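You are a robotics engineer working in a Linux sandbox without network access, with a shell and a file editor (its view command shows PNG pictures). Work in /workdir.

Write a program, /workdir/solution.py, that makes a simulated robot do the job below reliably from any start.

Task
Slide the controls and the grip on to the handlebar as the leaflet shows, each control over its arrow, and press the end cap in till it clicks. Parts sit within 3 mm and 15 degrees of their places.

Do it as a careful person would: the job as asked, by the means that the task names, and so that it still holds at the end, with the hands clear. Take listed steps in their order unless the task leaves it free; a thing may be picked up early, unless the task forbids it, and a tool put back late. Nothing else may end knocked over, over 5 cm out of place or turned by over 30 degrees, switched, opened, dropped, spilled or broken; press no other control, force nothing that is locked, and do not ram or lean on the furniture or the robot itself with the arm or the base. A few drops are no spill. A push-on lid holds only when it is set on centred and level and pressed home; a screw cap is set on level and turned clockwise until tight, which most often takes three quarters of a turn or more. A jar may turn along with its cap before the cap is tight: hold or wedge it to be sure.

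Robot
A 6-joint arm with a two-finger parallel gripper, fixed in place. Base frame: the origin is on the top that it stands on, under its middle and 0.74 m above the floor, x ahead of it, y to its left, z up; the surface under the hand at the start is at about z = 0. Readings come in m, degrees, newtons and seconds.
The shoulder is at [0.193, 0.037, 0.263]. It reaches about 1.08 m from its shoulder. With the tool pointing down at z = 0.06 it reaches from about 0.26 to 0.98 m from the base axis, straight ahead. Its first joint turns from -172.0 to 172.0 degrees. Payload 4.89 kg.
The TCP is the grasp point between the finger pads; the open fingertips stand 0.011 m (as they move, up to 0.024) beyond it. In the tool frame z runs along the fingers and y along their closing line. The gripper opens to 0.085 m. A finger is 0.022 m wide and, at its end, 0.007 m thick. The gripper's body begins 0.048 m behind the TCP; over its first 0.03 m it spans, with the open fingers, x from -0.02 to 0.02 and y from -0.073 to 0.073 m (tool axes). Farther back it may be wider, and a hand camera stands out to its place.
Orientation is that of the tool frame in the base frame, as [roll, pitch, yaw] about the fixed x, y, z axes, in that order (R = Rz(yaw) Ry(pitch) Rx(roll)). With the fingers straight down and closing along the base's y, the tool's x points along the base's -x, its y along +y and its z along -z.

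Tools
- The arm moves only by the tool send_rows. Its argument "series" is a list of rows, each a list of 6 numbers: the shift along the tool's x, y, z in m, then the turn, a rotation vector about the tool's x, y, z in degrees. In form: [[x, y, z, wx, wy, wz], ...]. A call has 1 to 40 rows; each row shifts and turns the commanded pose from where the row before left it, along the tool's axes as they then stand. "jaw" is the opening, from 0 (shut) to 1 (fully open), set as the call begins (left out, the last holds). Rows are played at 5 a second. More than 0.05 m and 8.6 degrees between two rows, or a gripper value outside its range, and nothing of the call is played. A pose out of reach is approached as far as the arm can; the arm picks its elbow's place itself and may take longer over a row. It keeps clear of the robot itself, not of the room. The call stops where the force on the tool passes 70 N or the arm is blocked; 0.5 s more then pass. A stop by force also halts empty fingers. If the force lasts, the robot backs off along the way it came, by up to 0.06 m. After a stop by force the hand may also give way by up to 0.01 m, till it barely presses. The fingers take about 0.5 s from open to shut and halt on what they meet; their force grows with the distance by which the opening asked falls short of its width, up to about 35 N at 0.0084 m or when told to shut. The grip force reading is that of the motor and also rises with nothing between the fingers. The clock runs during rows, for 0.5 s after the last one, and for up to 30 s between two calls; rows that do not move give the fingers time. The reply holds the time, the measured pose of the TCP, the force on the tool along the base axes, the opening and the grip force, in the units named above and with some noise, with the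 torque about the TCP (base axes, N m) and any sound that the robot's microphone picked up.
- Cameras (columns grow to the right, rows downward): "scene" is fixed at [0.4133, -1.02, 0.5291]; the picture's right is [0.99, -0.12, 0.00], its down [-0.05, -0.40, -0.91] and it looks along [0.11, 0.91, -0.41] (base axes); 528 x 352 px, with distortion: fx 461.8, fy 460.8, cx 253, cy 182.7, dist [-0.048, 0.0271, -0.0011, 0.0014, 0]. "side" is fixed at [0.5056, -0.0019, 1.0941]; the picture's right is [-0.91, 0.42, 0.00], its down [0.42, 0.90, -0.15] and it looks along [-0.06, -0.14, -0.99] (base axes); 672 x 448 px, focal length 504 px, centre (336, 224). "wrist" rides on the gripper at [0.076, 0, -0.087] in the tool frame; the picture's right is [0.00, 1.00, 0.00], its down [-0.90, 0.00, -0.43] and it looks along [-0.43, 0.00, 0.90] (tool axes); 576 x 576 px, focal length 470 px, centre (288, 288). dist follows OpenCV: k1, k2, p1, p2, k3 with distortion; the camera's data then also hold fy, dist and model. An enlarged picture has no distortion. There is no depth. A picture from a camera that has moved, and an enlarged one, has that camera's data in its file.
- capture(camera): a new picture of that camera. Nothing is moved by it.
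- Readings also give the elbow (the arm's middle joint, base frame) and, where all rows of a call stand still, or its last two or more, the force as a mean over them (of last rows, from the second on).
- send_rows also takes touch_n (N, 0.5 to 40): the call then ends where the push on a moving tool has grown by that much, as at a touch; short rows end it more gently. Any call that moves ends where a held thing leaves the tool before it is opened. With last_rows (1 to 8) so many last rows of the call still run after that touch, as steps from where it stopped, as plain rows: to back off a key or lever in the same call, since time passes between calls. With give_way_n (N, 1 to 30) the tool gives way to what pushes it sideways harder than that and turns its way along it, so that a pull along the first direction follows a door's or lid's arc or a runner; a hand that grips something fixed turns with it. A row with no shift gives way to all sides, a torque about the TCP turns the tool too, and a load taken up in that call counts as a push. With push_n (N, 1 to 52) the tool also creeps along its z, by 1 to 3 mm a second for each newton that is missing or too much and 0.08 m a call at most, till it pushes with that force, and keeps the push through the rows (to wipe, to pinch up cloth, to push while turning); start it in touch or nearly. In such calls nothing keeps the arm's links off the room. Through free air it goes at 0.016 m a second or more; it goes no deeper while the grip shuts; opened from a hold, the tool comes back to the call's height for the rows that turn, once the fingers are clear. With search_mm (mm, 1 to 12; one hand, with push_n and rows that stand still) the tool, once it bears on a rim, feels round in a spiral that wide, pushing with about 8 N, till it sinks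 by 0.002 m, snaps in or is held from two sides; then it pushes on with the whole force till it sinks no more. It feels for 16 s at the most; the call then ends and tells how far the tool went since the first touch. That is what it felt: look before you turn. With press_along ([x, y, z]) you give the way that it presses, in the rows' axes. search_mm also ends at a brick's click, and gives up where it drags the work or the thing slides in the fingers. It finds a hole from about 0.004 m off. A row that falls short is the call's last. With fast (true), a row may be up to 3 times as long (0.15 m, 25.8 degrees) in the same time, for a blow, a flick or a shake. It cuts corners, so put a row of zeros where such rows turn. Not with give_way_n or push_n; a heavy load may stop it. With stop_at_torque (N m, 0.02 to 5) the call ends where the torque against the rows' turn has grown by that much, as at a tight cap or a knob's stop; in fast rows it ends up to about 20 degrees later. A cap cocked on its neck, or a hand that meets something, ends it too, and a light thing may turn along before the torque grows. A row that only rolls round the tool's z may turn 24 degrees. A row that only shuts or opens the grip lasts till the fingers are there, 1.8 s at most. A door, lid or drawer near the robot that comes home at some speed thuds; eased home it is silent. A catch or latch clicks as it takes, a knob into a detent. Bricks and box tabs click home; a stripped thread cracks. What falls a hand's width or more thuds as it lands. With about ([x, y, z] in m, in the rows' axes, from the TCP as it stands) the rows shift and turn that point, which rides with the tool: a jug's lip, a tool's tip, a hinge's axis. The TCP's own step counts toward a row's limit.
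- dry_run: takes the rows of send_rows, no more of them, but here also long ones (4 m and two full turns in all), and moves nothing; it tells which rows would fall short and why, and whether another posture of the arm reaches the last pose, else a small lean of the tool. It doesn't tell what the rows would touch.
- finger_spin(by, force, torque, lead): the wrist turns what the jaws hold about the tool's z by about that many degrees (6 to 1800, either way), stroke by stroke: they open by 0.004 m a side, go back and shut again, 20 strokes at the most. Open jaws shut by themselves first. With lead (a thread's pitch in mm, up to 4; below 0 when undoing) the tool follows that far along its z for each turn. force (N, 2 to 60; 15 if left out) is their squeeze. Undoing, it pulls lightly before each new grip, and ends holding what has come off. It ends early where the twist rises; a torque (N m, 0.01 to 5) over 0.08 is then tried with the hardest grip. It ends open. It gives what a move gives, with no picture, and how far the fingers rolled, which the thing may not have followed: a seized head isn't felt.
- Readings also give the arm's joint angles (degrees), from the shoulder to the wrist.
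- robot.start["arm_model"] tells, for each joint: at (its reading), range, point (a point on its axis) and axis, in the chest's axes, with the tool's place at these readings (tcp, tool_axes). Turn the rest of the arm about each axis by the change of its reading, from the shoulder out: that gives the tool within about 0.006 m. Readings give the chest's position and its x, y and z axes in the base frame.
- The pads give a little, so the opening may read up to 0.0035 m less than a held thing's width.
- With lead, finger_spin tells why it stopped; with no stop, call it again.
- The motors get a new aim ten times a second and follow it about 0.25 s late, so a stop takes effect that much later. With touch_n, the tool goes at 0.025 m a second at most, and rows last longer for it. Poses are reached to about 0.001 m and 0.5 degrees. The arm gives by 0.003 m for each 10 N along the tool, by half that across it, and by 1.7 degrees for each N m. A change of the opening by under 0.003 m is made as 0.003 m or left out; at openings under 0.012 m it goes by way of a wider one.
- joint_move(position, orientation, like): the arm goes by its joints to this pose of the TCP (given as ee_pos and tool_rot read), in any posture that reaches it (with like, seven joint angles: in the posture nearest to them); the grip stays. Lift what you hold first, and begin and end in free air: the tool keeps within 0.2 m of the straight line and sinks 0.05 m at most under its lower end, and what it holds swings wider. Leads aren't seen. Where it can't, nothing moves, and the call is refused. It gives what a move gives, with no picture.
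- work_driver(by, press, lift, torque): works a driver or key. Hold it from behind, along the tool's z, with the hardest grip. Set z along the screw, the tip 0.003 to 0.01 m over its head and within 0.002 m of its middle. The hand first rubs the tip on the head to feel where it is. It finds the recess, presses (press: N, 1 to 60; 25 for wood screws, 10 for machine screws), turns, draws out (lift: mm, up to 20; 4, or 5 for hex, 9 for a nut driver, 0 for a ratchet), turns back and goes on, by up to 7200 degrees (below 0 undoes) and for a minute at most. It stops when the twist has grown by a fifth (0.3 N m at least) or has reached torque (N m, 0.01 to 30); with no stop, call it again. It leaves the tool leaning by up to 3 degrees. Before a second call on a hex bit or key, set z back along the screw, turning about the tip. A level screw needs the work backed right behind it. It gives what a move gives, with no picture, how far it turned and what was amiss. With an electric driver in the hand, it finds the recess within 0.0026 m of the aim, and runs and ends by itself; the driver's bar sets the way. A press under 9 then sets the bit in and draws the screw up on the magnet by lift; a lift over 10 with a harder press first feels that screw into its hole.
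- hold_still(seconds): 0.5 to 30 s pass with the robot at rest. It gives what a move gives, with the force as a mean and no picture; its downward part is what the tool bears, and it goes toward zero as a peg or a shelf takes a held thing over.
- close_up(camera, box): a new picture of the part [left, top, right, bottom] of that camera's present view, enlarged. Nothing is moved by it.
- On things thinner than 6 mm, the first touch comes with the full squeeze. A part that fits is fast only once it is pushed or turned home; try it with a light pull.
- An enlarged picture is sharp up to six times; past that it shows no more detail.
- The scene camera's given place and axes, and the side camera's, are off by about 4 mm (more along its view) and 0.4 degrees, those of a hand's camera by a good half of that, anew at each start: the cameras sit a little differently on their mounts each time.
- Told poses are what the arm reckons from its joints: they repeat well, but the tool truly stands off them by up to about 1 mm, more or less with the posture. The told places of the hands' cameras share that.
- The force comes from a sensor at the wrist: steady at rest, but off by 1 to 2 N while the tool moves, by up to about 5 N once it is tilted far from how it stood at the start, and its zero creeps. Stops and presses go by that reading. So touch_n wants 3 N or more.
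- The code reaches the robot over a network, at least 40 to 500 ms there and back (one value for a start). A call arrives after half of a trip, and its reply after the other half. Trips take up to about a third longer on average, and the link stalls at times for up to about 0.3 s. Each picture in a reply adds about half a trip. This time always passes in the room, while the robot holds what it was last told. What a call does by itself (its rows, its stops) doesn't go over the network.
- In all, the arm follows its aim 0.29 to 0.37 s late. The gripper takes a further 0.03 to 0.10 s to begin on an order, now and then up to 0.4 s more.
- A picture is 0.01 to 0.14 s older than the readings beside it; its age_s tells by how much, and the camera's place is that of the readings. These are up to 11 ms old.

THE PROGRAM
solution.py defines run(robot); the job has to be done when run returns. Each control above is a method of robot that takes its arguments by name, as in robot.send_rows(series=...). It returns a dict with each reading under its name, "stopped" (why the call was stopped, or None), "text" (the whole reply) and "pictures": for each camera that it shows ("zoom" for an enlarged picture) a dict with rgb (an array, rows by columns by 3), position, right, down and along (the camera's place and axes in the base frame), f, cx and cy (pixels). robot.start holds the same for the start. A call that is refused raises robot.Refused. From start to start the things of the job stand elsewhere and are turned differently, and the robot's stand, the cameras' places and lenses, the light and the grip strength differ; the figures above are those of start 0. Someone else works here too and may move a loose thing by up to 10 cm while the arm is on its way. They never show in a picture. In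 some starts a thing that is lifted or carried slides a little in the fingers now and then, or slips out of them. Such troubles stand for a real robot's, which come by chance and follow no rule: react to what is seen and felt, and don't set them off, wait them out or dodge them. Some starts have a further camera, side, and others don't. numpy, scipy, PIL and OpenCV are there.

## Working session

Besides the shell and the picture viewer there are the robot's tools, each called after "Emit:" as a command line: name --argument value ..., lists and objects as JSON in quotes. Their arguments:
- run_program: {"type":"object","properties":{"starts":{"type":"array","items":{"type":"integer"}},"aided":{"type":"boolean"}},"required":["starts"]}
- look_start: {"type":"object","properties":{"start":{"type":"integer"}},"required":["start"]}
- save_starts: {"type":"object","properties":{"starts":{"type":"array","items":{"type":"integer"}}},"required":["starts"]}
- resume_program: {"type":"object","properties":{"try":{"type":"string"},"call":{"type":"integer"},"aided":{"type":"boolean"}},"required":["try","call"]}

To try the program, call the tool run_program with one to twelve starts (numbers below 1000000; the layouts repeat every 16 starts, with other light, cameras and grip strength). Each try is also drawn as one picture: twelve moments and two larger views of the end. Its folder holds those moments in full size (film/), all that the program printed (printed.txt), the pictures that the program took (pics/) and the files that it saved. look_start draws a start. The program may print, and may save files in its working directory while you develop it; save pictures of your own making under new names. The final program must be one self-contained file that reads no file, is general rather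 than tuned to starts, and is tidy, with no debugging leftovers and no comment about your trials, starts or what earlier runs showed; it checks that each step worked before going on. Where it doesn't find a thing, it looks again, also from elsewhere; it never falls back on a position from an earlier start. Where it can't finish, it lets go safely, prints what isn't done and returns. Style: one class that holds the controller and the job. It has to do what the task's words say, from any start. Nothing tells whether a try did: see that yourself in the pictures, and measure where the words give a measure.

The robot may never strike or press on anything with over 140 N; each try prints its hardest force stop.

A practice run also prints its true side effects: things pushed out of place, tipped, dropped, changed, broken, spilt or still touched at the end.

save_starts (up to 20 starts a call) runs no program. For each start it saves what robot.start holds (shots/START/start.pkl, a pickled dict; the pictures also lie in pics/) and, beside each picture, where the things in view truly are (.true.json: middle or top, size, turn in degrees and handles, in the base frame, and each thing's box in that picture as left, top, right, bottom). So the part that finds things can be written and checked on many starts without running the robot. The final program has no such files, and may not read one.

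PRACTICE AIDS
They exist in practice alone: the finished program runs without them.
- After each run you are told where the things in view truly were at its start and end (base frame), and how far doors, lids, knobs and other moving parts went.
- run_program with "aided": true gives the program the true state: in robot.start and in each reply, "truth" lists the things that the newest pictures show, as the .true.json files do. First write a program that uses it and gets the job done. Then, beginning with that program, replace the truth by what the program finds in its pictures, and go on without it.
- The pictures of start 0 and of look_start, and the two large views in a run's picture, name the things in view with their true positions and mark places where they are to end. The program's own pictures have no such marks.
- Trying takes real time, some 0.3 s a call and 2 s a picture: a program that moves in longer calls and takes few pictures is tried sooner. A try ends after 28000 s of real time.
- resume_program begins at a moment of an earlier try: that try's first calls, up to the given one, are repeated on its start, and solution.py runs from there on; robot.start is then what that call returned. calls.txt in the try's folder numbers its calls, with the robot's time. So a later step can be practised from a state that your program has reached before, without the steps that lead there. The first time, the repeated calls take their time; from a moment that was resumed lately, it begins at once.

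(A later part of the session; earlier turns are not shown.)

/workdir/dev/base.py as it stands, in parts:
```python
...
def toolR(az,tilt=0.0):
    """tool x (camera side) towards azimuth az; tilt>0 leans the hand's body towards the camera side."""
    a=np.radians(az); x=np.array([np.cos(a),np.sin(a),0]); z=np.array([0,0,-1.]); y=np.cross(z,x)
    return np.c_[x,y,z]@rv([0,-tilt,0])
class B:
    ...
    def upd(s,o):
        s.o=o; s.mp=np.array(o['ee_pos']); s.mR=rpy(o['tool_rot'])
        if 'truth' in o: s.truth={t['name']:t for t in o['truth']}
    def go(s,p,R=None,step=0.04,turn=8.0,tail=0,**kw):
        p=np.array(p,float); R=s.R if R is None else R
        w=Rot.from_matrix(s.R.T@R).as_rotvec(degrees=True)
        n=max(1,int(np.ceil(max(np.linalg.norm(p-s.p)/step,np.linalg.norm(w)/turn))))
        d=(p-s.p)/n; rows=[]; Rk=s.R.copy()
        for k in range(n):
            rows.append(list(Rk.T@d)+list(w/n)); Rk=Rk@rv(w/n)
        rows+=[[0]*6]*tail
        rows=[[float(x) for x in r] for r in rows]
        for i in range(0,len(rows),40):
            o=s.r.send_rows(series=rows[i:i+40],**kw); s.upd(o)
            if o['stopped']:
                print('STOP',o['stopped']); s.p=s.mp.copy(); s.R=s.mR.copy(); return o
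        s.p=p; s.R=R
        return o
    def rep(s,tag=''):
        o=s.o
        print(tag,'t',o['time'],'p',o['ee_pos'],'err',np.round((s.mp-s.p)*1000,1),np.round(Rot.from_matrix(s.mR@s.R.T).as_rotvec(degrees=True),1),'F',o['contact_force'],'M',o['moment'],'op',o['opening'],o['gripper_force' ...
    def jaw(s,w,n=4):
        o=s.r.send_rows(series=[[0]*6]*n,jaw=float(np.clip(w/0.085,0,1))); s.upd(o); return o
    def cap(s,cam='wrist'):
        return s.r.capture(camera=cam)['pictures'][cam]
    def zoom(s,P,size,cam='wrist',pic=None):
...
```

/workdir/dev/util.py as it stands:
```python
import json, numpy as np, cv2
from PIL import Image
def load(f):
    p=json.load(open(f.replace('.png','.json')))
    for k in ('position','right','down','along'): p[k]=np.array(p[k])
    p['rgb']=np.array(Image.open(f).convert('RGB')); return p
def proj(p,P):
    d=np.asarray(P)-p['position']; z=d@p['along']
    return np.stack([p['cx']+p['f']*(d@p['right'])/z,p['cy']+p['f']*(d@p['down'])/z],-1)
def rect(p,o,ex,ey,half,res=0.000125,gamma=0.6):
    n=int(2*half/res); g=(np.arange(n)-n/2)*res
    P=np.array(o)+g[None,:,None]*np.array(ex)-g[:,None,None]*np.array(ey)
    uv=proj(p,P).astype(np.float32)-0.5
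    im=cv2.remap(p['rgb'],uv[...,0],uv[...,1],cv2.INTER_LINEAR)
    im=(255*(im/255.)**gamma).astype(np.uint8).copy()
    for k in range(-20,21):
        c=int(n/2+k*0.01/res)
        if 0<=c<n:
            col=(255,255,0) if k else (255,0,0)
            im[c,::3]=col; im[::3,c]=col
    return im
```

View /workdir/pics/a.png

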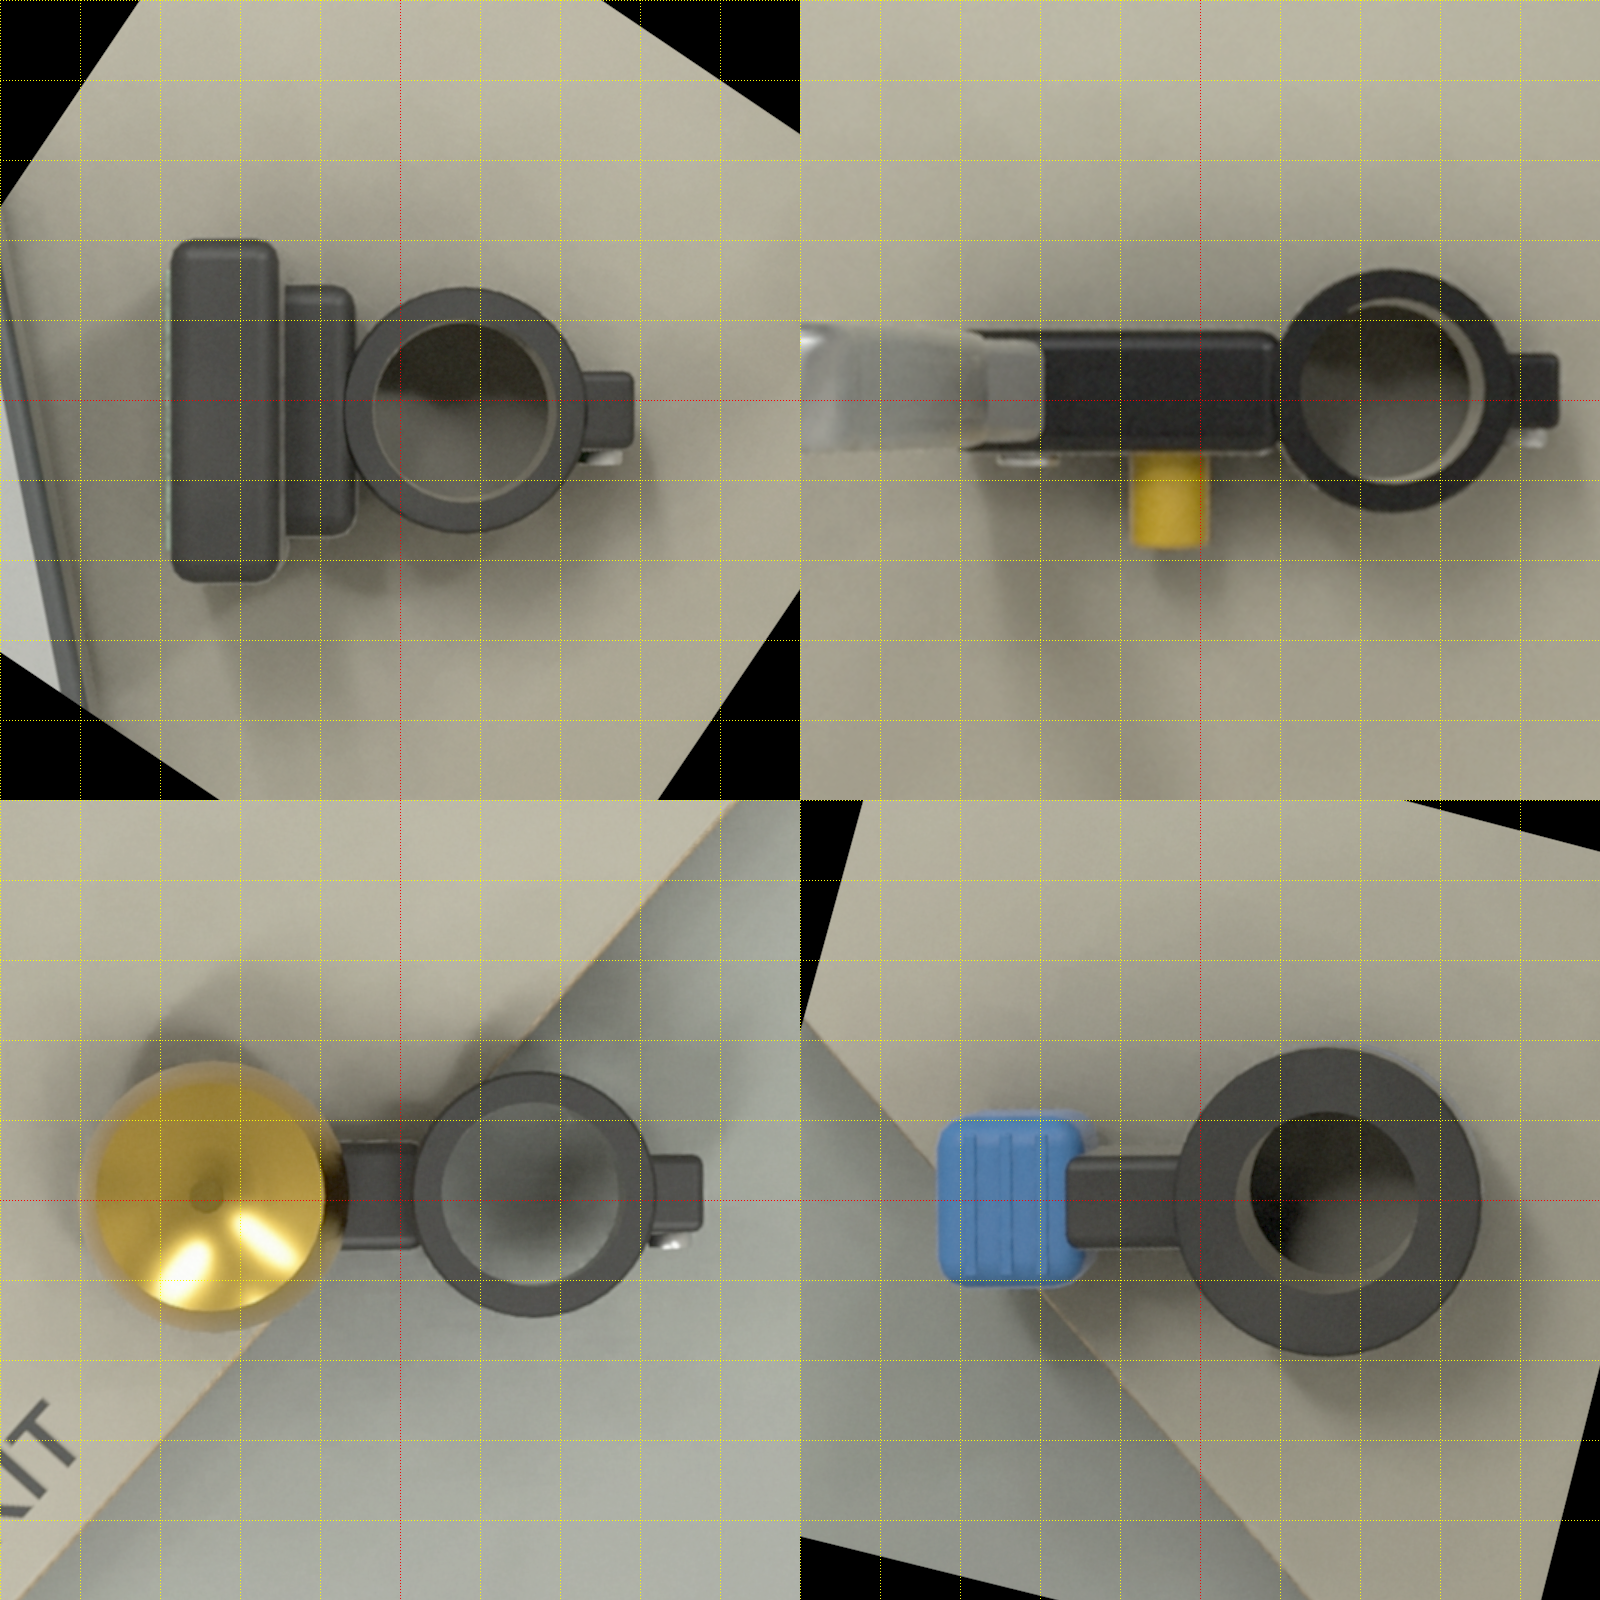

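```bash
cd /workdir && python3 -c "
import matplotlib" ; cat > dev/lay.py <<'EOF'
import json,numpy as np,cv2
from PIL import Image
man={0:([0.562,-0.159],-45),8:([0.562,-0.159],-45),13:([0.44,-0.335],180),15:([0.527,-0.053],-45)}
ims=[]
for i in range(16):
    d={}
    for c in ['scene','side','wrist']:
        for o in json.load(open(f'shots/{i}/pics/000_{c}.true.json'))['things']: d[o['name']]=o
    if 'handlebar stand' in d: c=np.array(d['handlebar stand']['centre'][:2]); yaw=d['handlebar stand']['yaw']
    else: c,yaw=man[i]; c=np.array(c)
    a=np.radians(yaw); R=np.array([[np.cos(a),-np.sin(a)],[np.sin(a),np.cos(a)]])
    im=np.full((450,500,3),255,np.uint8)
    px=lambda q:(int(250+q[0]*450),int(170-q[1]*450))
    s=f'{i} axis1 {np.round(R.T@(np.array([0.06,0])-c),2)}'
    cv2.circle(im,px(R.T@(np.array([0.06,0])-c)),34,(0,0,0),2)
    for k,o in d.items():
        if 'size' not in o: continue
        q=R.T@(np.array(o['centre'][:2])-c); s+=f' | {k[-6:]} {q[0]:.2f},{q[1]:.2f}'
        b=np.radians(o['yaw']-yaw); Rb=np.array([[np.cos(b),-np.sin(b)],[np.sin(b),np.cos(b)]])
        pts=[px(q+Rb@(np.array(o['size'][:2])*e/2)) for e in ([1,1],[1,-1],[-1,-1],[-1,1])]
        cv2.polylines(im,[np.array(pts)],True,(200,0,0) if o['tilt'] else (0,0,0)); cv2.putText(im,k.split()[-1][:3],px(q),0,0.4,(0,0,200))
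    cv2.putText(im,str(i),(5,20),0,0.7,(0,0,0)); ims.append(im); print(s)
Image.fromarray(np.vstack([np.hstack(ims[j*4:j*4+4]) for j in range(4)])).save('pics/a.png')
EOF
python3 dev/lay.py
```

```text
0 axis1 [-0.47 -0.24] | isplay -0.26,-0.05 | e bell 0.16,-0.12 |  lever -0.26,0.05 | rottle 0.26,-0.06 | collar 0.05,0.18 | r grip 0.29,0.09 | nd cap 0.11,0.01
1 axis1 [ 0.38 -0.34] | isplay -0.24,0.06 | e bell 0.02,-0.15 |  lever -0.24,-0.04 | rottle 0.23,-0.12 | collar -0.11,-0.00 | r grip 0.26,0.02 | nd cap 0.02,0.17 |  stand 0.00,0.00 |  board -0.00,-0.01 | eaflet -0.30,0.23
2 axis1 [ 0.38 -0.34] | isplay -0.31,0.05 | e bell -0.11,-0.14 |  lever -0.23,0.00 | rottle 0.24,-0.06 | collar -0.00,0.18 | r grip 0.30,0.14 | nd cap 0.06,0.13 |  stand 0.00,0.00 |  board 0.00,-0.01
3 axis1 [-0.46 -0.27] | isplay -0.15,-0.03 | e bell -0.16,-0.16 |  lever -0.25,-0.01 | rottle 0.23,-0.09 | collar 0.14,0.00 | r grip 0.27,0.04 | nd cap 0.10,0.11 |  stand 0.00,0.00 |  board -0.00,-0.01
4 axis1 [-0.47 -0.29] | isplay -0.19,-0.08 | e bell 0.04,-0.13 |  lever -0.26,-0.01 | rottle 0.29,-0.15 | collar -0.23,0.11 | r grip 0.29,-0.00 | nd cap 0.12,0.03 |  stand 0.00,0.00 |  board -0.00,-0.01
5 axis1 [-0.37 -0.29] | isplay -0.15,-0.06 | e bell 0.21,-0.14 |  lever -0.25,-0.03 | rottle 0.24,-0.06 | collar -0.16,0.01 | r grip 0.37,0.02 | nd cap 0.19,0.02 |  stand 0.00,0.00 |  board -0.00,-0.01 | eaflet -0.24,0.24
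6 axis1 [-0.47 -0.29] | isplay -0.12,-0.03 | e bell 0.10,-0.13 |  lever -0.24,-0.05 | rottle 0.28,-0.04 | collar 0.04,0.14 | r grip 0.18,-0.02 | nd cap 0.15,0.14 |  stand 0.00,0.00 |  board -0.00,-0.01 | eaflet -0.28,0.24
7 axis1 [ 0.38 -0.34] | isplay -0.17,-0.06 | e bell 0.12,-0.11 |  lever -0.24,0.03 | rottle 0.23,-0.14 | collar 0.09,0.16 | r grip 0.25,0.10 | nd cap 0.15,0.13 |  stand 0.00,0.00 |  board -0.00,-0.01 | eaflet -0.27,0.23
8 axis1 [-0.47 -0.24] | isplay -0.21,-0.13 | e bell 0.15,-0.21 |  lever -0.28,0.00 | rottle 0.32,-0.08 | collar -0.14,-0.05 | r grip 0.25,0.12 | nd cap 0.11,0.05 | eaflet -0.26,0.19
9 axis1 [ 0.38 -0.34] | isplay -0.17,-0.08 | e bell 0.12,-0.16 |  lever -0.28,0.05 | rottle 0.27,-0.12 | collar 0.08,0.12 | r grip 0.25,-0.00 | nd cap 0.01,0.14 |  stand 0.00,0.00 |  board -0.00,-0.01 | eaflet -0.26,0.23
10 axis1 [-0.46 -0.27] | isplay -0.14,-0.03 | e bell 0.08,-0.16 |  lever -0.29,-0.02 | rottle 0.30,-0.15 | collar -0.13,0.09 | r grip 0.13,-0.03 | nd cap 0.19,0.03 |  stand 0.00,0.00 |  board -0.00,-0.01 | eaflet -0.30,0.24
11 axis1 [-0.47 -0.24] | isplay -0.24,0.09 | e bell 0.03,-0.16 |  lever -0.27,-0.06 | rottle 0.25,-0.11 | collar -0.17,0.08 | r grip 0.23,0.02 | nd cap -0.00,0.14 |  stand 0.00,0.00 |  board -0.00,-0.01
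12 axis1 [-0.51 -0.22] | isplay -0.32,-0.03 | e bell 0.15,-0.09 |  lever -0.24,0.00 | rottle 0.31,-0.15 | collar -0.00,0.12 | r grip 0.27,0.07 | nd cap 0.21,0.14 |  stand 0.00,0.00 |  board -0.00,-0.01
13 axis1 [ 0.38 -0.34] | isplay -0.18,-0.07 | e bell 0.02,-0.17 |  lever -0.26,0.07 | rottle 0.26,-0.14 | collar -0.16,0.03 | r grip 0.26,0.01 | nd cap 0.08,0.19
14 axis1 [-0.47 -0.29] | isplay -0.21,-0.06 | e bell -0.11,-0.13 |  lever -0.30,-0.00 | rottle 0.38,-0.06 | collar -0.14,0.09 | r grip 0.14,-0.02 | nd cap 0.18,0.14 |  stand 0.00,0.00 | eaflet -0.30,0.24 |  board -0.00,-0.01
15 axis1 [-0.37 -0.29] | isplay 0.18,-0.11 | e bell -0.07,-0.19 |  lever -0.26,-0.02 | rottle 0.35,-0.11 | collar -0.12,0.06 | r grip 0.28,0.09 | nd cap 0.07,0.13 | eaflet -0.30,0.19Traceback (most recent call last):
  File "<string>", line 2, in <module>
    import matplotlib
ModuleNotFoundError: No module named 'matplotlib'
```

View /workdir/pics/a.png

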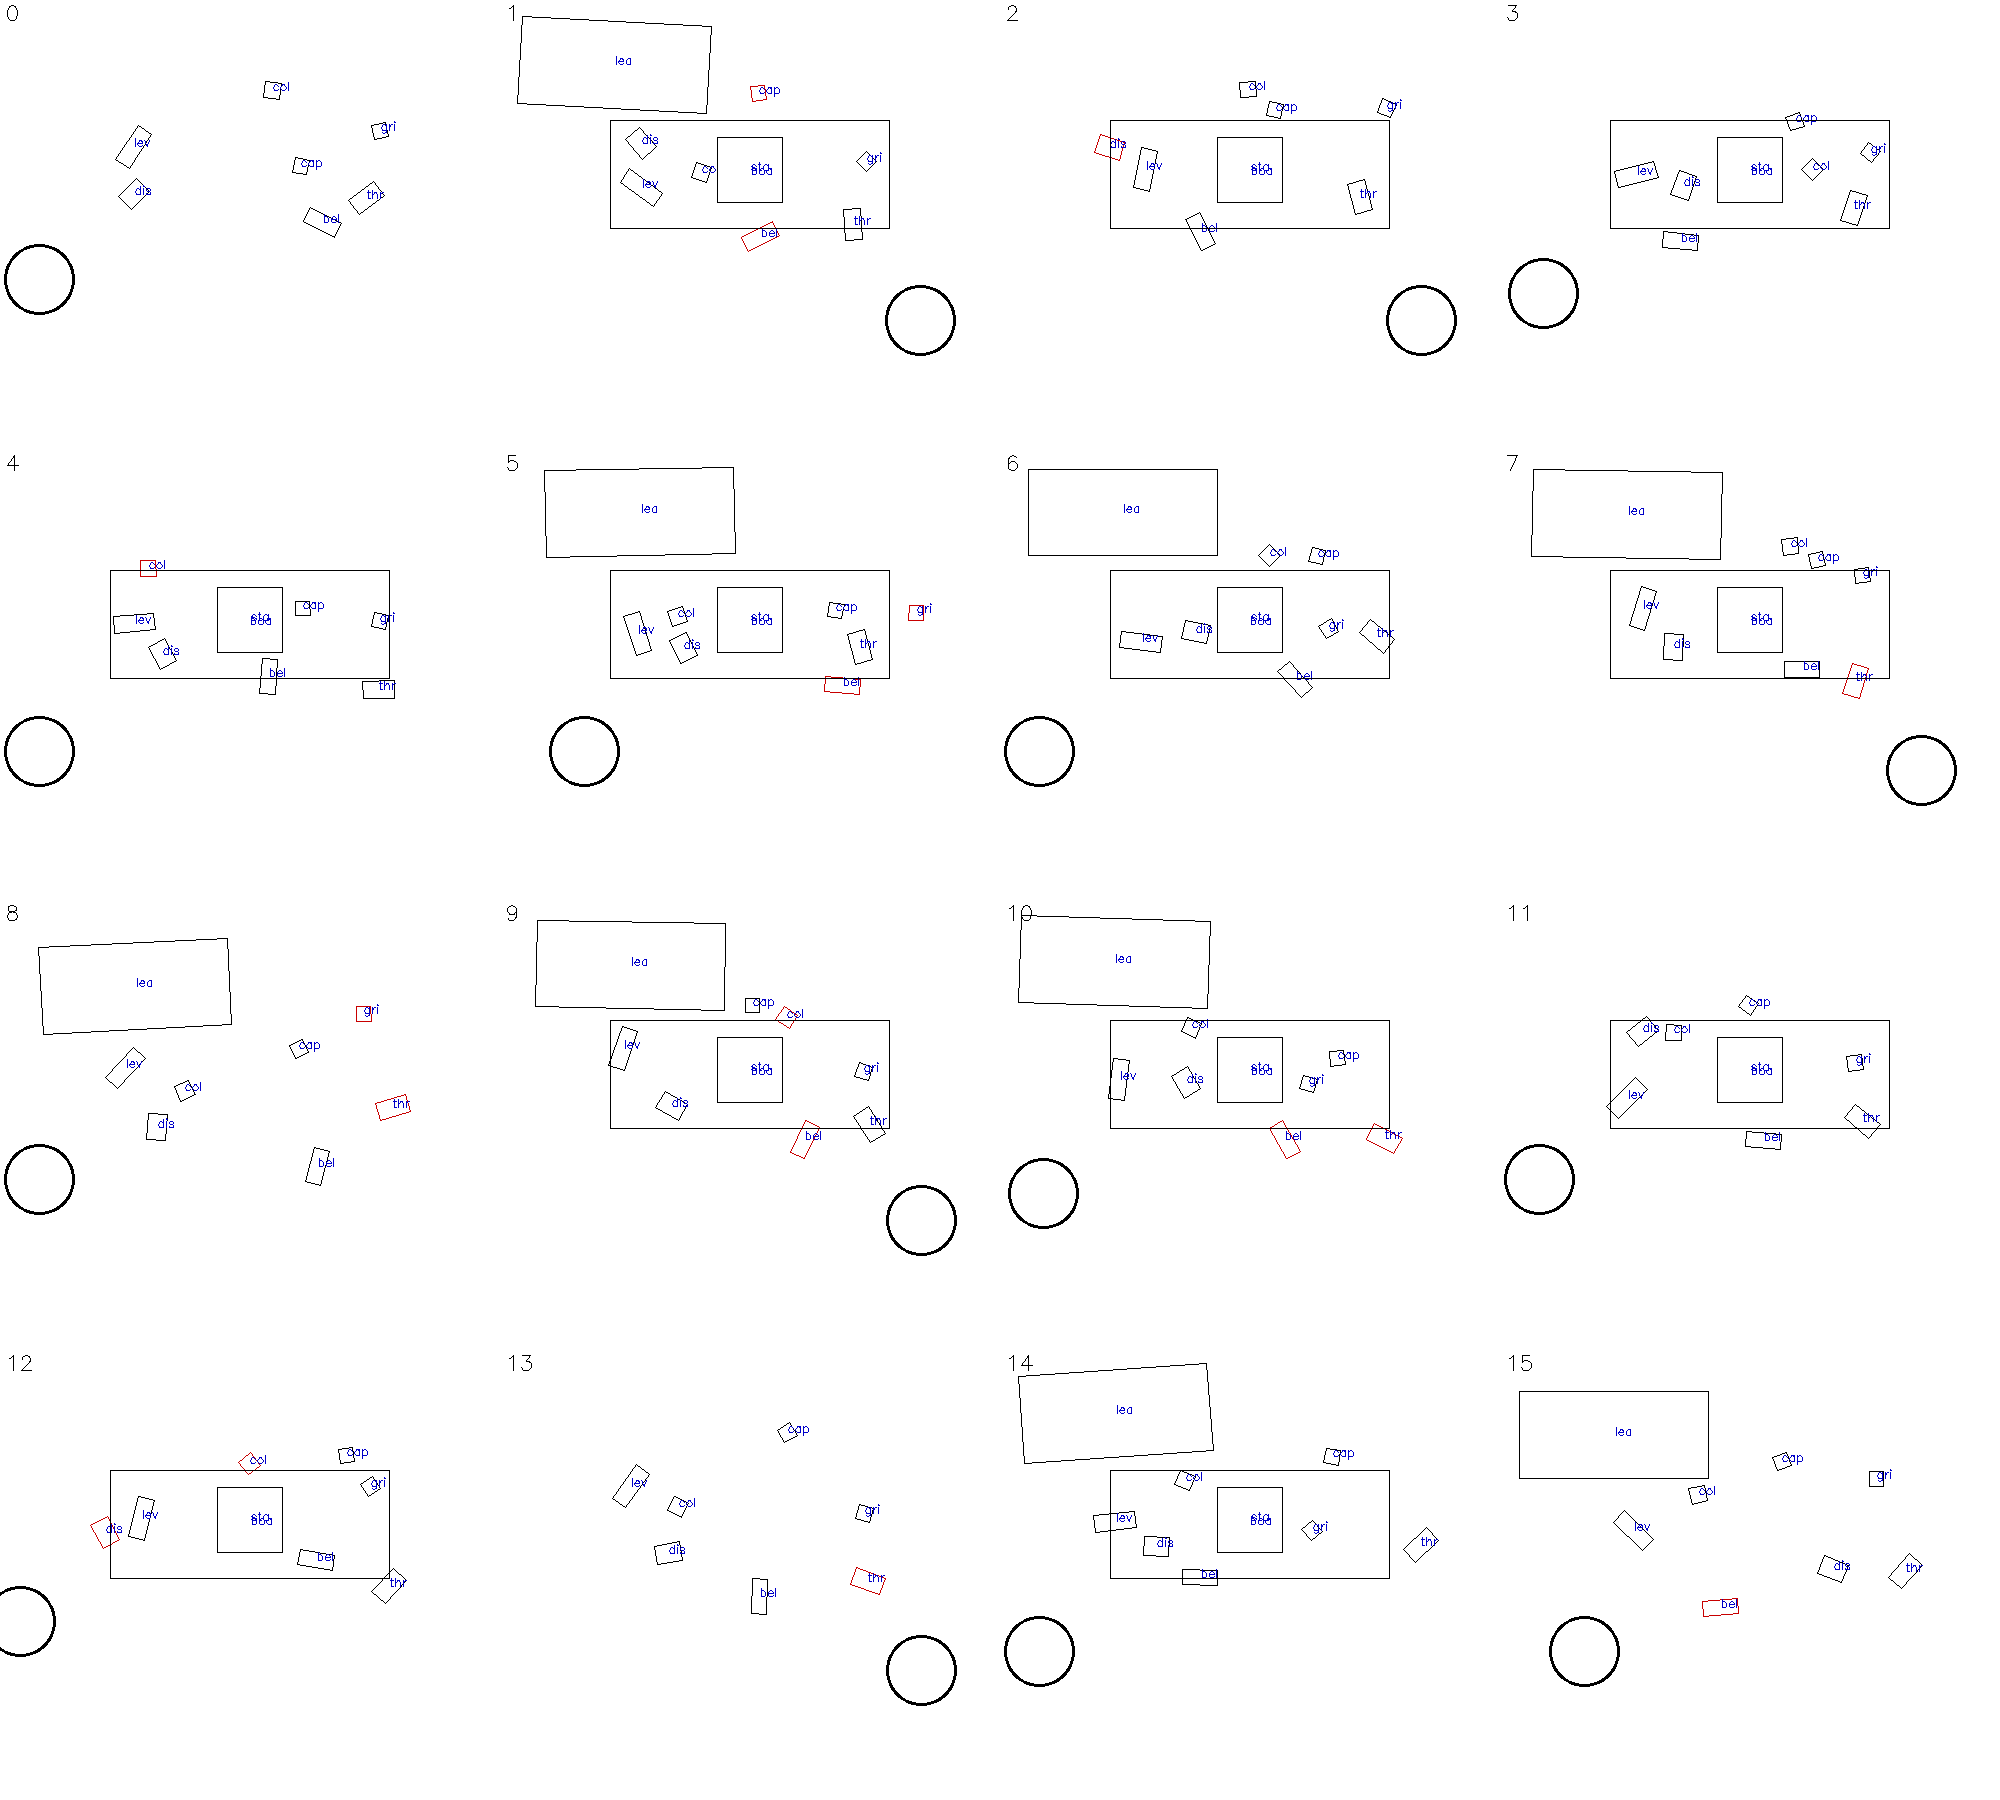

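```bash
cd /workdir && python3 - <<'EOF'
s=open('dev/base.py').read()
s=s.replace("        p=np.array(p,float); R=s.R if R is None else R\n","        p=np.array(p,float); R=s.R if R is None else R\n        s.p=s.mp.copy(); s.R=s.mR.copy()\n")
open('dev/base.py','w').write(s)
EOF
cat > dev/e2.py <<'EOF'
def run(robot):
    b=B(robot)
    P=np.array([0.42,-0.50,0.27]); out=[]
    for az,w in ((180,0.085),(180,0.031),(90,0.085),(90,0.05),(90,0.031),(90,0.0),(0,0.031),(270,0.031)):
        if az==270: b.go(P,toolR(90)); b.go(P,toolR(180))
        b.go(P,toolR(az)); b.jaw(w,5); b.rep()
        p=b.zoom(P+[0,0,0.07],0.26,'scene'); out.append((p,b.mp,b.mR,b.o['opening']))
        if az==90 or az==180: out.append((b.cap(),b.mp,b.mR,b.o['opening']))
    pickle.dump(out,open('out.pkl','wb'))
EOF
cat dev/base.py dev/e2.py > solution.py
```

```text
(no output)
```

Emit:
run_program --starts '[0]'

```text
start 0: the program ran to its end; ended at 37 s after 32 calls; force stops 0; side effects: none; picture: runs/004_start0/film.png
truly, at the start (base frame, m): clip-on display middle [0.342, -0.015, 0.026], turned 90.0 degrees; bike bell middle [0.594, -0.356, 0.022], turned -163.0 degrees; cut-out brake lever middle [0.416, 0.06, 0.073], turned 102.0 degrees; blue paddle throttle middle [0.701, -0.386, 0.02], turned -98.0 degrees; grip collar middle [0.722, -0.07, 0.005], turned -52.0 degrees; rubber grip middle [0.828, -0.302, 0.054], turned -123.0 degrees; bar end cap middle [0.648, -0.233, 0.021], turned 125.0 degrees
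truly, at the end (base frame, m): clip-on display middle [0.342, -0.015, 0.026], turned 90.0 degrees; bike bell middle [0.594, -0.356, 0.022], turned -163.0 degrees; cut-out brake lever middle [0.416, 0.06, 0.073], turned 102.0 degrees; blue paddle throttle middle [0.701, -0.386, 0.02], turned -98.0 degrees; grip collar middle [0.722, -0.07, 0.005], turned -52.0 degrees; rubber grip middle [0.828, -0.302, 0.054], turned -123.0 degrees; bar end cap middle [0.648, -0.233, 0.021], turned 125.0 degrees; handlebar stand middle [0.562, -0.159, 0.118], turned -45.0 degrees; handlebar kit board middle [0.555, -0.166, 0.005], turned -45.0 degrees
 t 3.1 p [0.4197, -0.5, 0.2698] err [-0.3  0.  -0.2] [-0.1  0.   0. ] F [-0.3, 0.0, 0.2] M [0.01, -0.03, 0.02] op 0.0851 0.0 q [-66.8, 19.2, 0.0, 93.7, 113.0, 90.1, -66.8] 
 t 6.2 p [0.4197, -0.5, 0.2698] err [-0.3  0.  -0.2] [-0.1  0.   0. ] F [-0.2, 0.2, 0.3] M [-0.01, -0.01, 0.02] op 0.0314 0.1 q [-66.8, 19.2, 0.0, 93.7, 113.0, 90.1, -66.8] 
 t 11.5 p [0.4198, -0.5001, 0.2699] err [-0.2 -0.1 -0.1] [0.2 0.  0.1] F [0.0, 0.0, -0.5] M [0.01, 0.0, -0.01] op 0.0851 0.0 q [-66.8, 19.3, 0.0, 93.4, 112.5, 90.0, 23.1] 
 t 14.6 p [0.4198, -0.5001, 0.2698] err [-0.2 -0.1 -0.2] [0.2 0.  0.1] F [-0.2, 0.0, -0.6] M [0.01, -0.04, -0.02] op 0.0505 0.1 q [-66.8, 19.3, 0.0, 93.4, 112.5, 90.0, 23.1] 
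 t 17.5 p [0.4208, -0.4999, 0.2699] err [ 0.8  0.1 -0.1] [-0.3  0.1 -0.4] F [0.0, 0.1, -0.3] M [-0.01, -0.02, 0.01] op 0.0314 0.1 q [-66.6, 19.3, 0.0, 93.7, 113.1, 90.2, 23.8] 
 t 20.4 p [0.4198, -0.5001, 0.2708] err [-0.2 -0.1  0.8] [0.2 0.  0.1] F [0.1, 0.0, -0.4] M [0.0, 0.01, 0.02] op 0.0 25.4 q [-66.8, 19.3, 0.0, 93.4, 112.4, 90.0, 23.1] 
 t 25.5 p [0.4199, -0.5001, 0.2693] err [-0.1 -0.1 -0.7] [ 0.1 -0.3  0.2] F [-0.1, 0.3, -0.1] M [-0.02, -0.03, -0.01] op 0.0307 0.1 q [-67.0, 19.2, 0.0, 93.8, 113.1, 89.7, 112.9] 
 t 36.6 p [0.4196, -0.5, 0.2707] err [-0.4  0.   0.7] [ 0.   0.  -0.1] F [0.0, 0.1, -0.2] M [0.01, -0.01, 0.0] op 0.0307 0.0 q [-66.8, 19.2, 0.0, 93.6, 112.8, 90.0, -156.7]
```

```bash
cd /workdir && ls runs/004_start0; python3 -c "
import sys,pickle; sys.path.insert(0,'dev')
from util import *
out=pickle.load(open('runs/004_start0/out.pkl','rb'))
ims=[]; w=[]
for p,mp,mR,op in out:
    if p['rgb'].shape[1]==576: w.append(p['rgb']); continue
    ims.append(rect(p,mp+[0,0,0.08],[1,0,0],[0,0,1],0.125,res=0.0005,gamma=0.5))
Image.fromarray(np.vstack([np.hstack(ims[:4]),np.hstack(ims[4:])])).save('pics/a.png')
Image.fromarray(np.vstack([np.hstack(w[:3]),np.hstack(w[3:])])).save('pics/b.png')
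"
```

```text
calls.txt
film
film.png
out.pkl
pics
printed.txt
solution.py
```

View /workdir/pics/a.png

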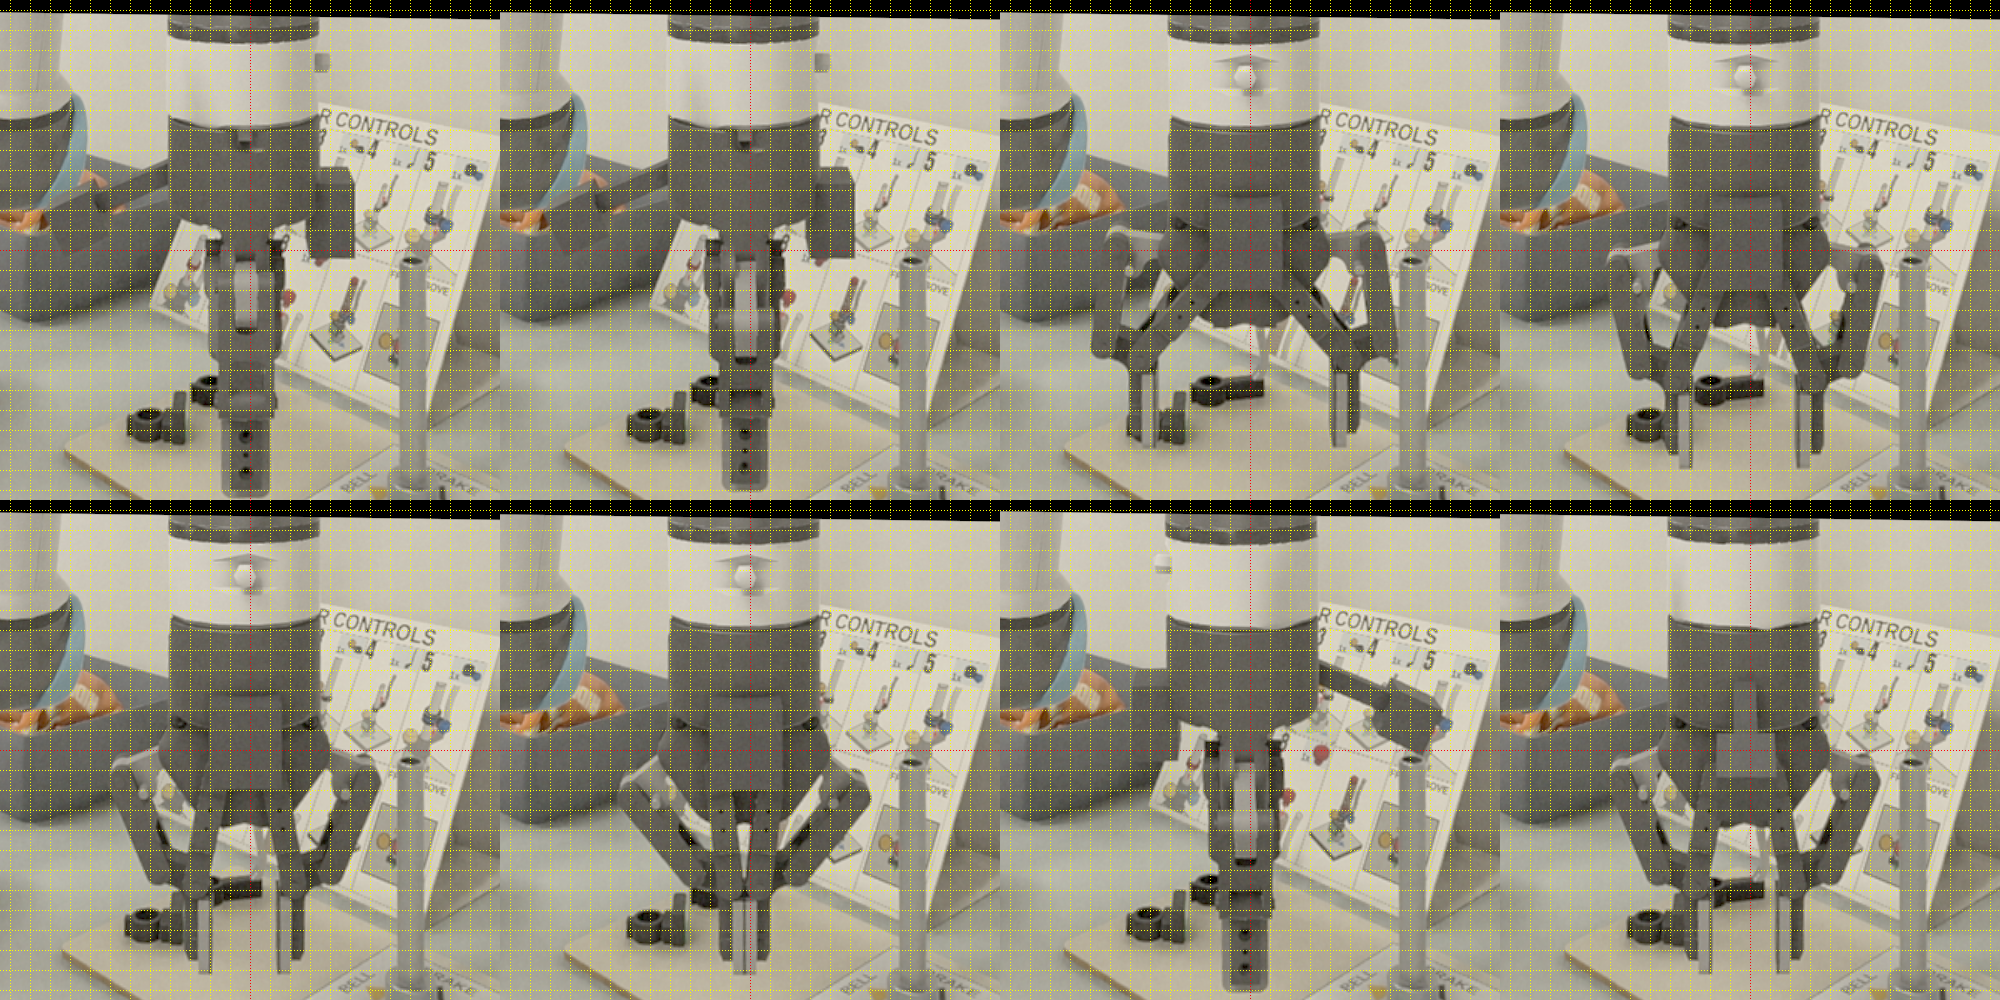

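View /workdir/pics/b.png

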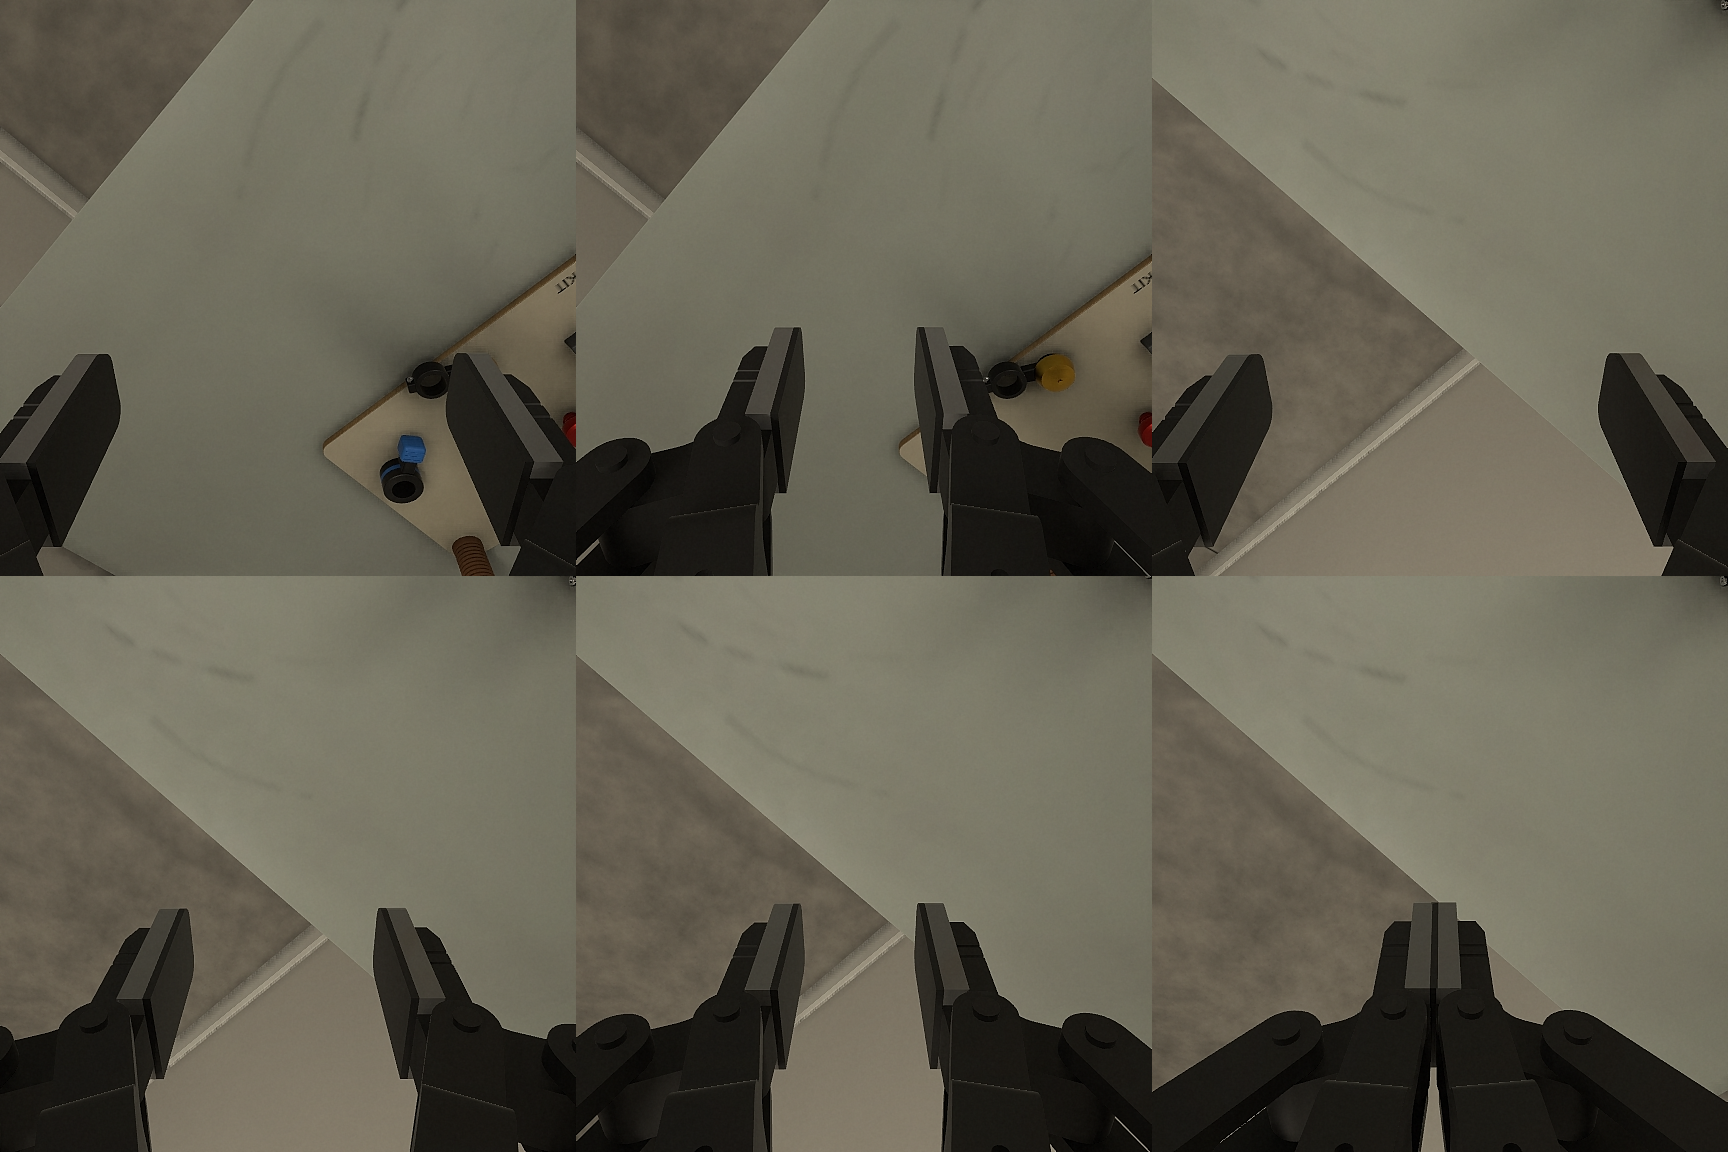

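```bash
cd /workdir && cat > dev/e3.py <<'EOF'
def run(robot):
    b=B(robot); T=dict(b.truth)
    S=np.array(T['handlebar stand']['centre']); sy=T['handlebar stand']['yaw']
    for name,off,h,arrow in (('clip-on display',0.0075,0.018,-90),('bike bell',0.018,0.012,180)):
        t=T[name]; a=np.radians(t['yaw']); c=np.array(t['centre'])+off*np.array([-np.sin(a),np.cos(a),0]); c[2]=t['foot_top_z'][0]
        u=t['yaw']-90
        # camera on the lug side or the body side, whichever faces the robot more
        flip=180 if np.cos(np.radians(u)-np.arctan2(c[1],c[0]))>0 else 0
        b.go([c[0],c[1],0.30],toolR(u+flip),jaw=0.55); b.go([c[0],c[1],0.06]); b.go([c[0],c[1],c[2]+0.027],step=0.01); b.rep('down'); b.cap()
        b.jaw(0); b.rep('shut'); 
        b.go([c[0],c[1],0.30]); b.rep('up'); b.cap()
        b.go([S[0],S[1],0.30],toolR(sy+arrow+flip)); b.go([S[0],S[1],0.226+0.027+0.003]); b.rep('over'); b.cap()
        b.go([S[0],S[1],0.226+0.027-0.008],step=0.002,touch_n=4); b.rep('touch'); print(b.o['text'][:300])
        if b.o['stopped']:
            o=robot.send_rows(series=[[0]*6]*10,push_n=8,search_mm=3); b.upd(o); b.rep('search'); print(o['text'])
        b.cap()
        for k in range(4):
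            b.go(b.mp+[0,0,-0.012],b.mR,step=0.004,touch_n=15,tail=3); b.rep('slide')
        b.cap()
        b.jaw(0.05); b.rep('open'); print(b.o['text']); b.cap(); print(b.o.get('truth'))
        b.go(b.mp+[0,0,0.12],b.mR); b.zoom(S,0.3,'scene'); print(robot.capture(camera='scene')['truth'])
EOF
cat dev/base.py dev/e3.py > solution.py
```

```text
(no output)
```

Emit:
run_program --starts '[7]' --aided true

```text
start 7: the program ran to its end; ended at 72 s after 45 calls; force stops 0; side effects: none; picture: runs/005_start7/film.png
truly, at the start (base frame, m): clip-on display middle [0.61, -0.275, 0.026], turned -4.0 degrees; bike bell middle [0.324, -0.225, 0.022], turned 90.0 degrees; cut-out brake lever middle [0.678, -0.361, 0.073], turned -17.0 degrees; blue paddle throttle middle [0.205, -0.2, 0.019], turned 162.0 degrees; grip collar middle [0.351, -0.498, 0.005], turned -174.0 degrees; rubber grip middle [0.191, -0.434, 0.054], turned -83.0 degrees; bar end cap middle [0.291, -0.468, 0.012], turned -79.0 degrees; handlebar stand middle [0.44, -0.335, 0.118], turned -180.0 degrees; handlebar kit board middle [0.44, -0.325, 0.005], turned -180.0 degrees; handlebar leaflet middle [0.713, -0.569, 0.133], turned 179.0 degrees
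truly, at the end (base frame, m): clip-on display middle [0.611, -0.275, 0.026], turned -4.0 degrees; bike bell middle [0.324, -0.225, 0.022], turned 90.0 degrees; cut-out brake lever middle [0.678, -0.361, 0.073], turned -17.0 degrees; blue paddle throttle middle [0.205, -0.2, 0.019], turned 162.0 degrees; grip collar middle [0.351, -0.498, 0.005], turned -174.0 degrees; rubber grip middle [0.191, -0.434, 0.054], turned -83.0 degrees; bar end cap middle [0.291, -0.468, 0.012], turned -79.0 degrees; handlebar stand middle [0.439, -0.333, 0.118], turned 179.0 degrees; handlebar kit board middle [0.44, -0.325, 0.005], turned -180.0 degrees
e': 'cut-out brake lever', 'centre': [0.678, -0.361, 0.073], 'size': [0.036, 0.091, 0.129], 'yaw': -17.0, 'tilt': 0, 'foot_top_z': [0.009, 0.138]}, {'name': 'blue paddle throttle', 'centre': [0.205, -0.2, 0.019], 'size': [0.039, 0.07, 0.022], 'yaw': 162.0, 'tilt': 13, 'foot_top_z': [-0.001, 0.039]}, {'name': 'grip collar', 'centre': [0.351, -0.498, 0.005], 'size': [0.035, 0.035, 0.01], 'yaw': -174.0, 'tilt': 0, 'foot_top_z': [0.0, 0.01]}, {'name': 'rubber grip', 'centre': [0.191, -0.434, 0.054], 'size': [0.032, 0.032, 0.09], 'yaw': -83.0, 'tilt': 0, 'foot_top_z': [0.009, 0.099]}, {'name': 'bar end cap', 'centre': [0.291, -0.468, 0.012], 'size': [0.032, 0.032, 0.024], 'yaw': -79.0, 'tilt': 0, 'foot_top_z': [0.0, 0.024]}, {'name': 'handlebar stand', 'centre': [0.439, -0.333, 0.118], 'size': [0.146, 0.146, 0.217], 'yaw': 179.0, 'tilt': 0, 'foot_top_z': [0.009, 0.226]}, {'name': 'handlebar kit board', 'centre': [0.44, -0.325, 0.005], 'size': [0.62, 0.24, 0.009], 'yaw': -180.0, 'tilt': 0, 'foot_top_z': [0.0, 0.009]}, {'name': 'handlebar leaflet', 'centre': [0.713, -0.569, 0.133], 'size': [0.42, 0.193, 0.265], 'yaw': 179.0, 'tilt': 0, 'foot_top_z':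 [0.0, 0.265]}]
[{'name': 'clip-on display', 'centre': [0.611, -0.275, 0.026], 'size': [0.042, 0.057, 0.034], 'yaw': -4.0, 'tilt': 0, 'foot_top_z': [0.009, 0.043]}, {'name': 'bike bell', 'centre': [0.324, -0.225, 0.022], 'size': [0.034, 0.078, 0.026], 'yaw': 90.0, 'tilt': 0, 'foot_top_z': [0.009, 0.035]}, {'name': 'cut-out brake lever', 'centre': [0.678, -0.361, 0.073], 'size': [0.036, 0.091, 0.129], 'yaw': -17.0, 'tilt': 0, 'foot_top_z': [0.009, 0.138]}, {'name': 'blue paddle throttle', 'centre': [0.205, -0.2, 0.019], 'size': [0.039, 0.07, 0.022], 'yaw': 162.0, 'tilt': 13, 'foot_top_z': [-0.001, 0.039]}, {'name': 'grip collar', 'centre': [0.351, -0.498, 0.005], 'size': [0.035, 0.035, 0.01], 'yaw': -174.0, 'tilt': 0, 'foot_top_z': [0.0, 0.01]}, {'name': 'rubber grip', 'centre': [0.191, -0.434, 0.054], 'size': [0.032, 0.032, 0.09], 'yaw': -83.0, 'tilt': 0, 'foot_top_z': [0.009, 0.099]}, {'name': 'bar end cap', 'centre': [0.291, -0.468, 0.012], 'size': [0.032, 0.032, 0.024], 'yaw': -79.0, 'tilt': 0, 'foot_top_z': [0.0, 0.024]}, {'name': 'handlebar stand', 'centre': [0.439, -0.333, 0.118], 'size': [0.146, 0.146, 0.217], 'yaw': 179.0, 'tilt': 0, 'foot_top_z': [0.009, 0.226]}, {'name': 'handlebar kit board', 'centre': [0.44, -0.325, 0.005], 'size': [0.62, 0.24, 0.009], 'yaw': -180.0, 'tilt': 0, 'foot_top_z': [0.0, 0.009]}]
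```

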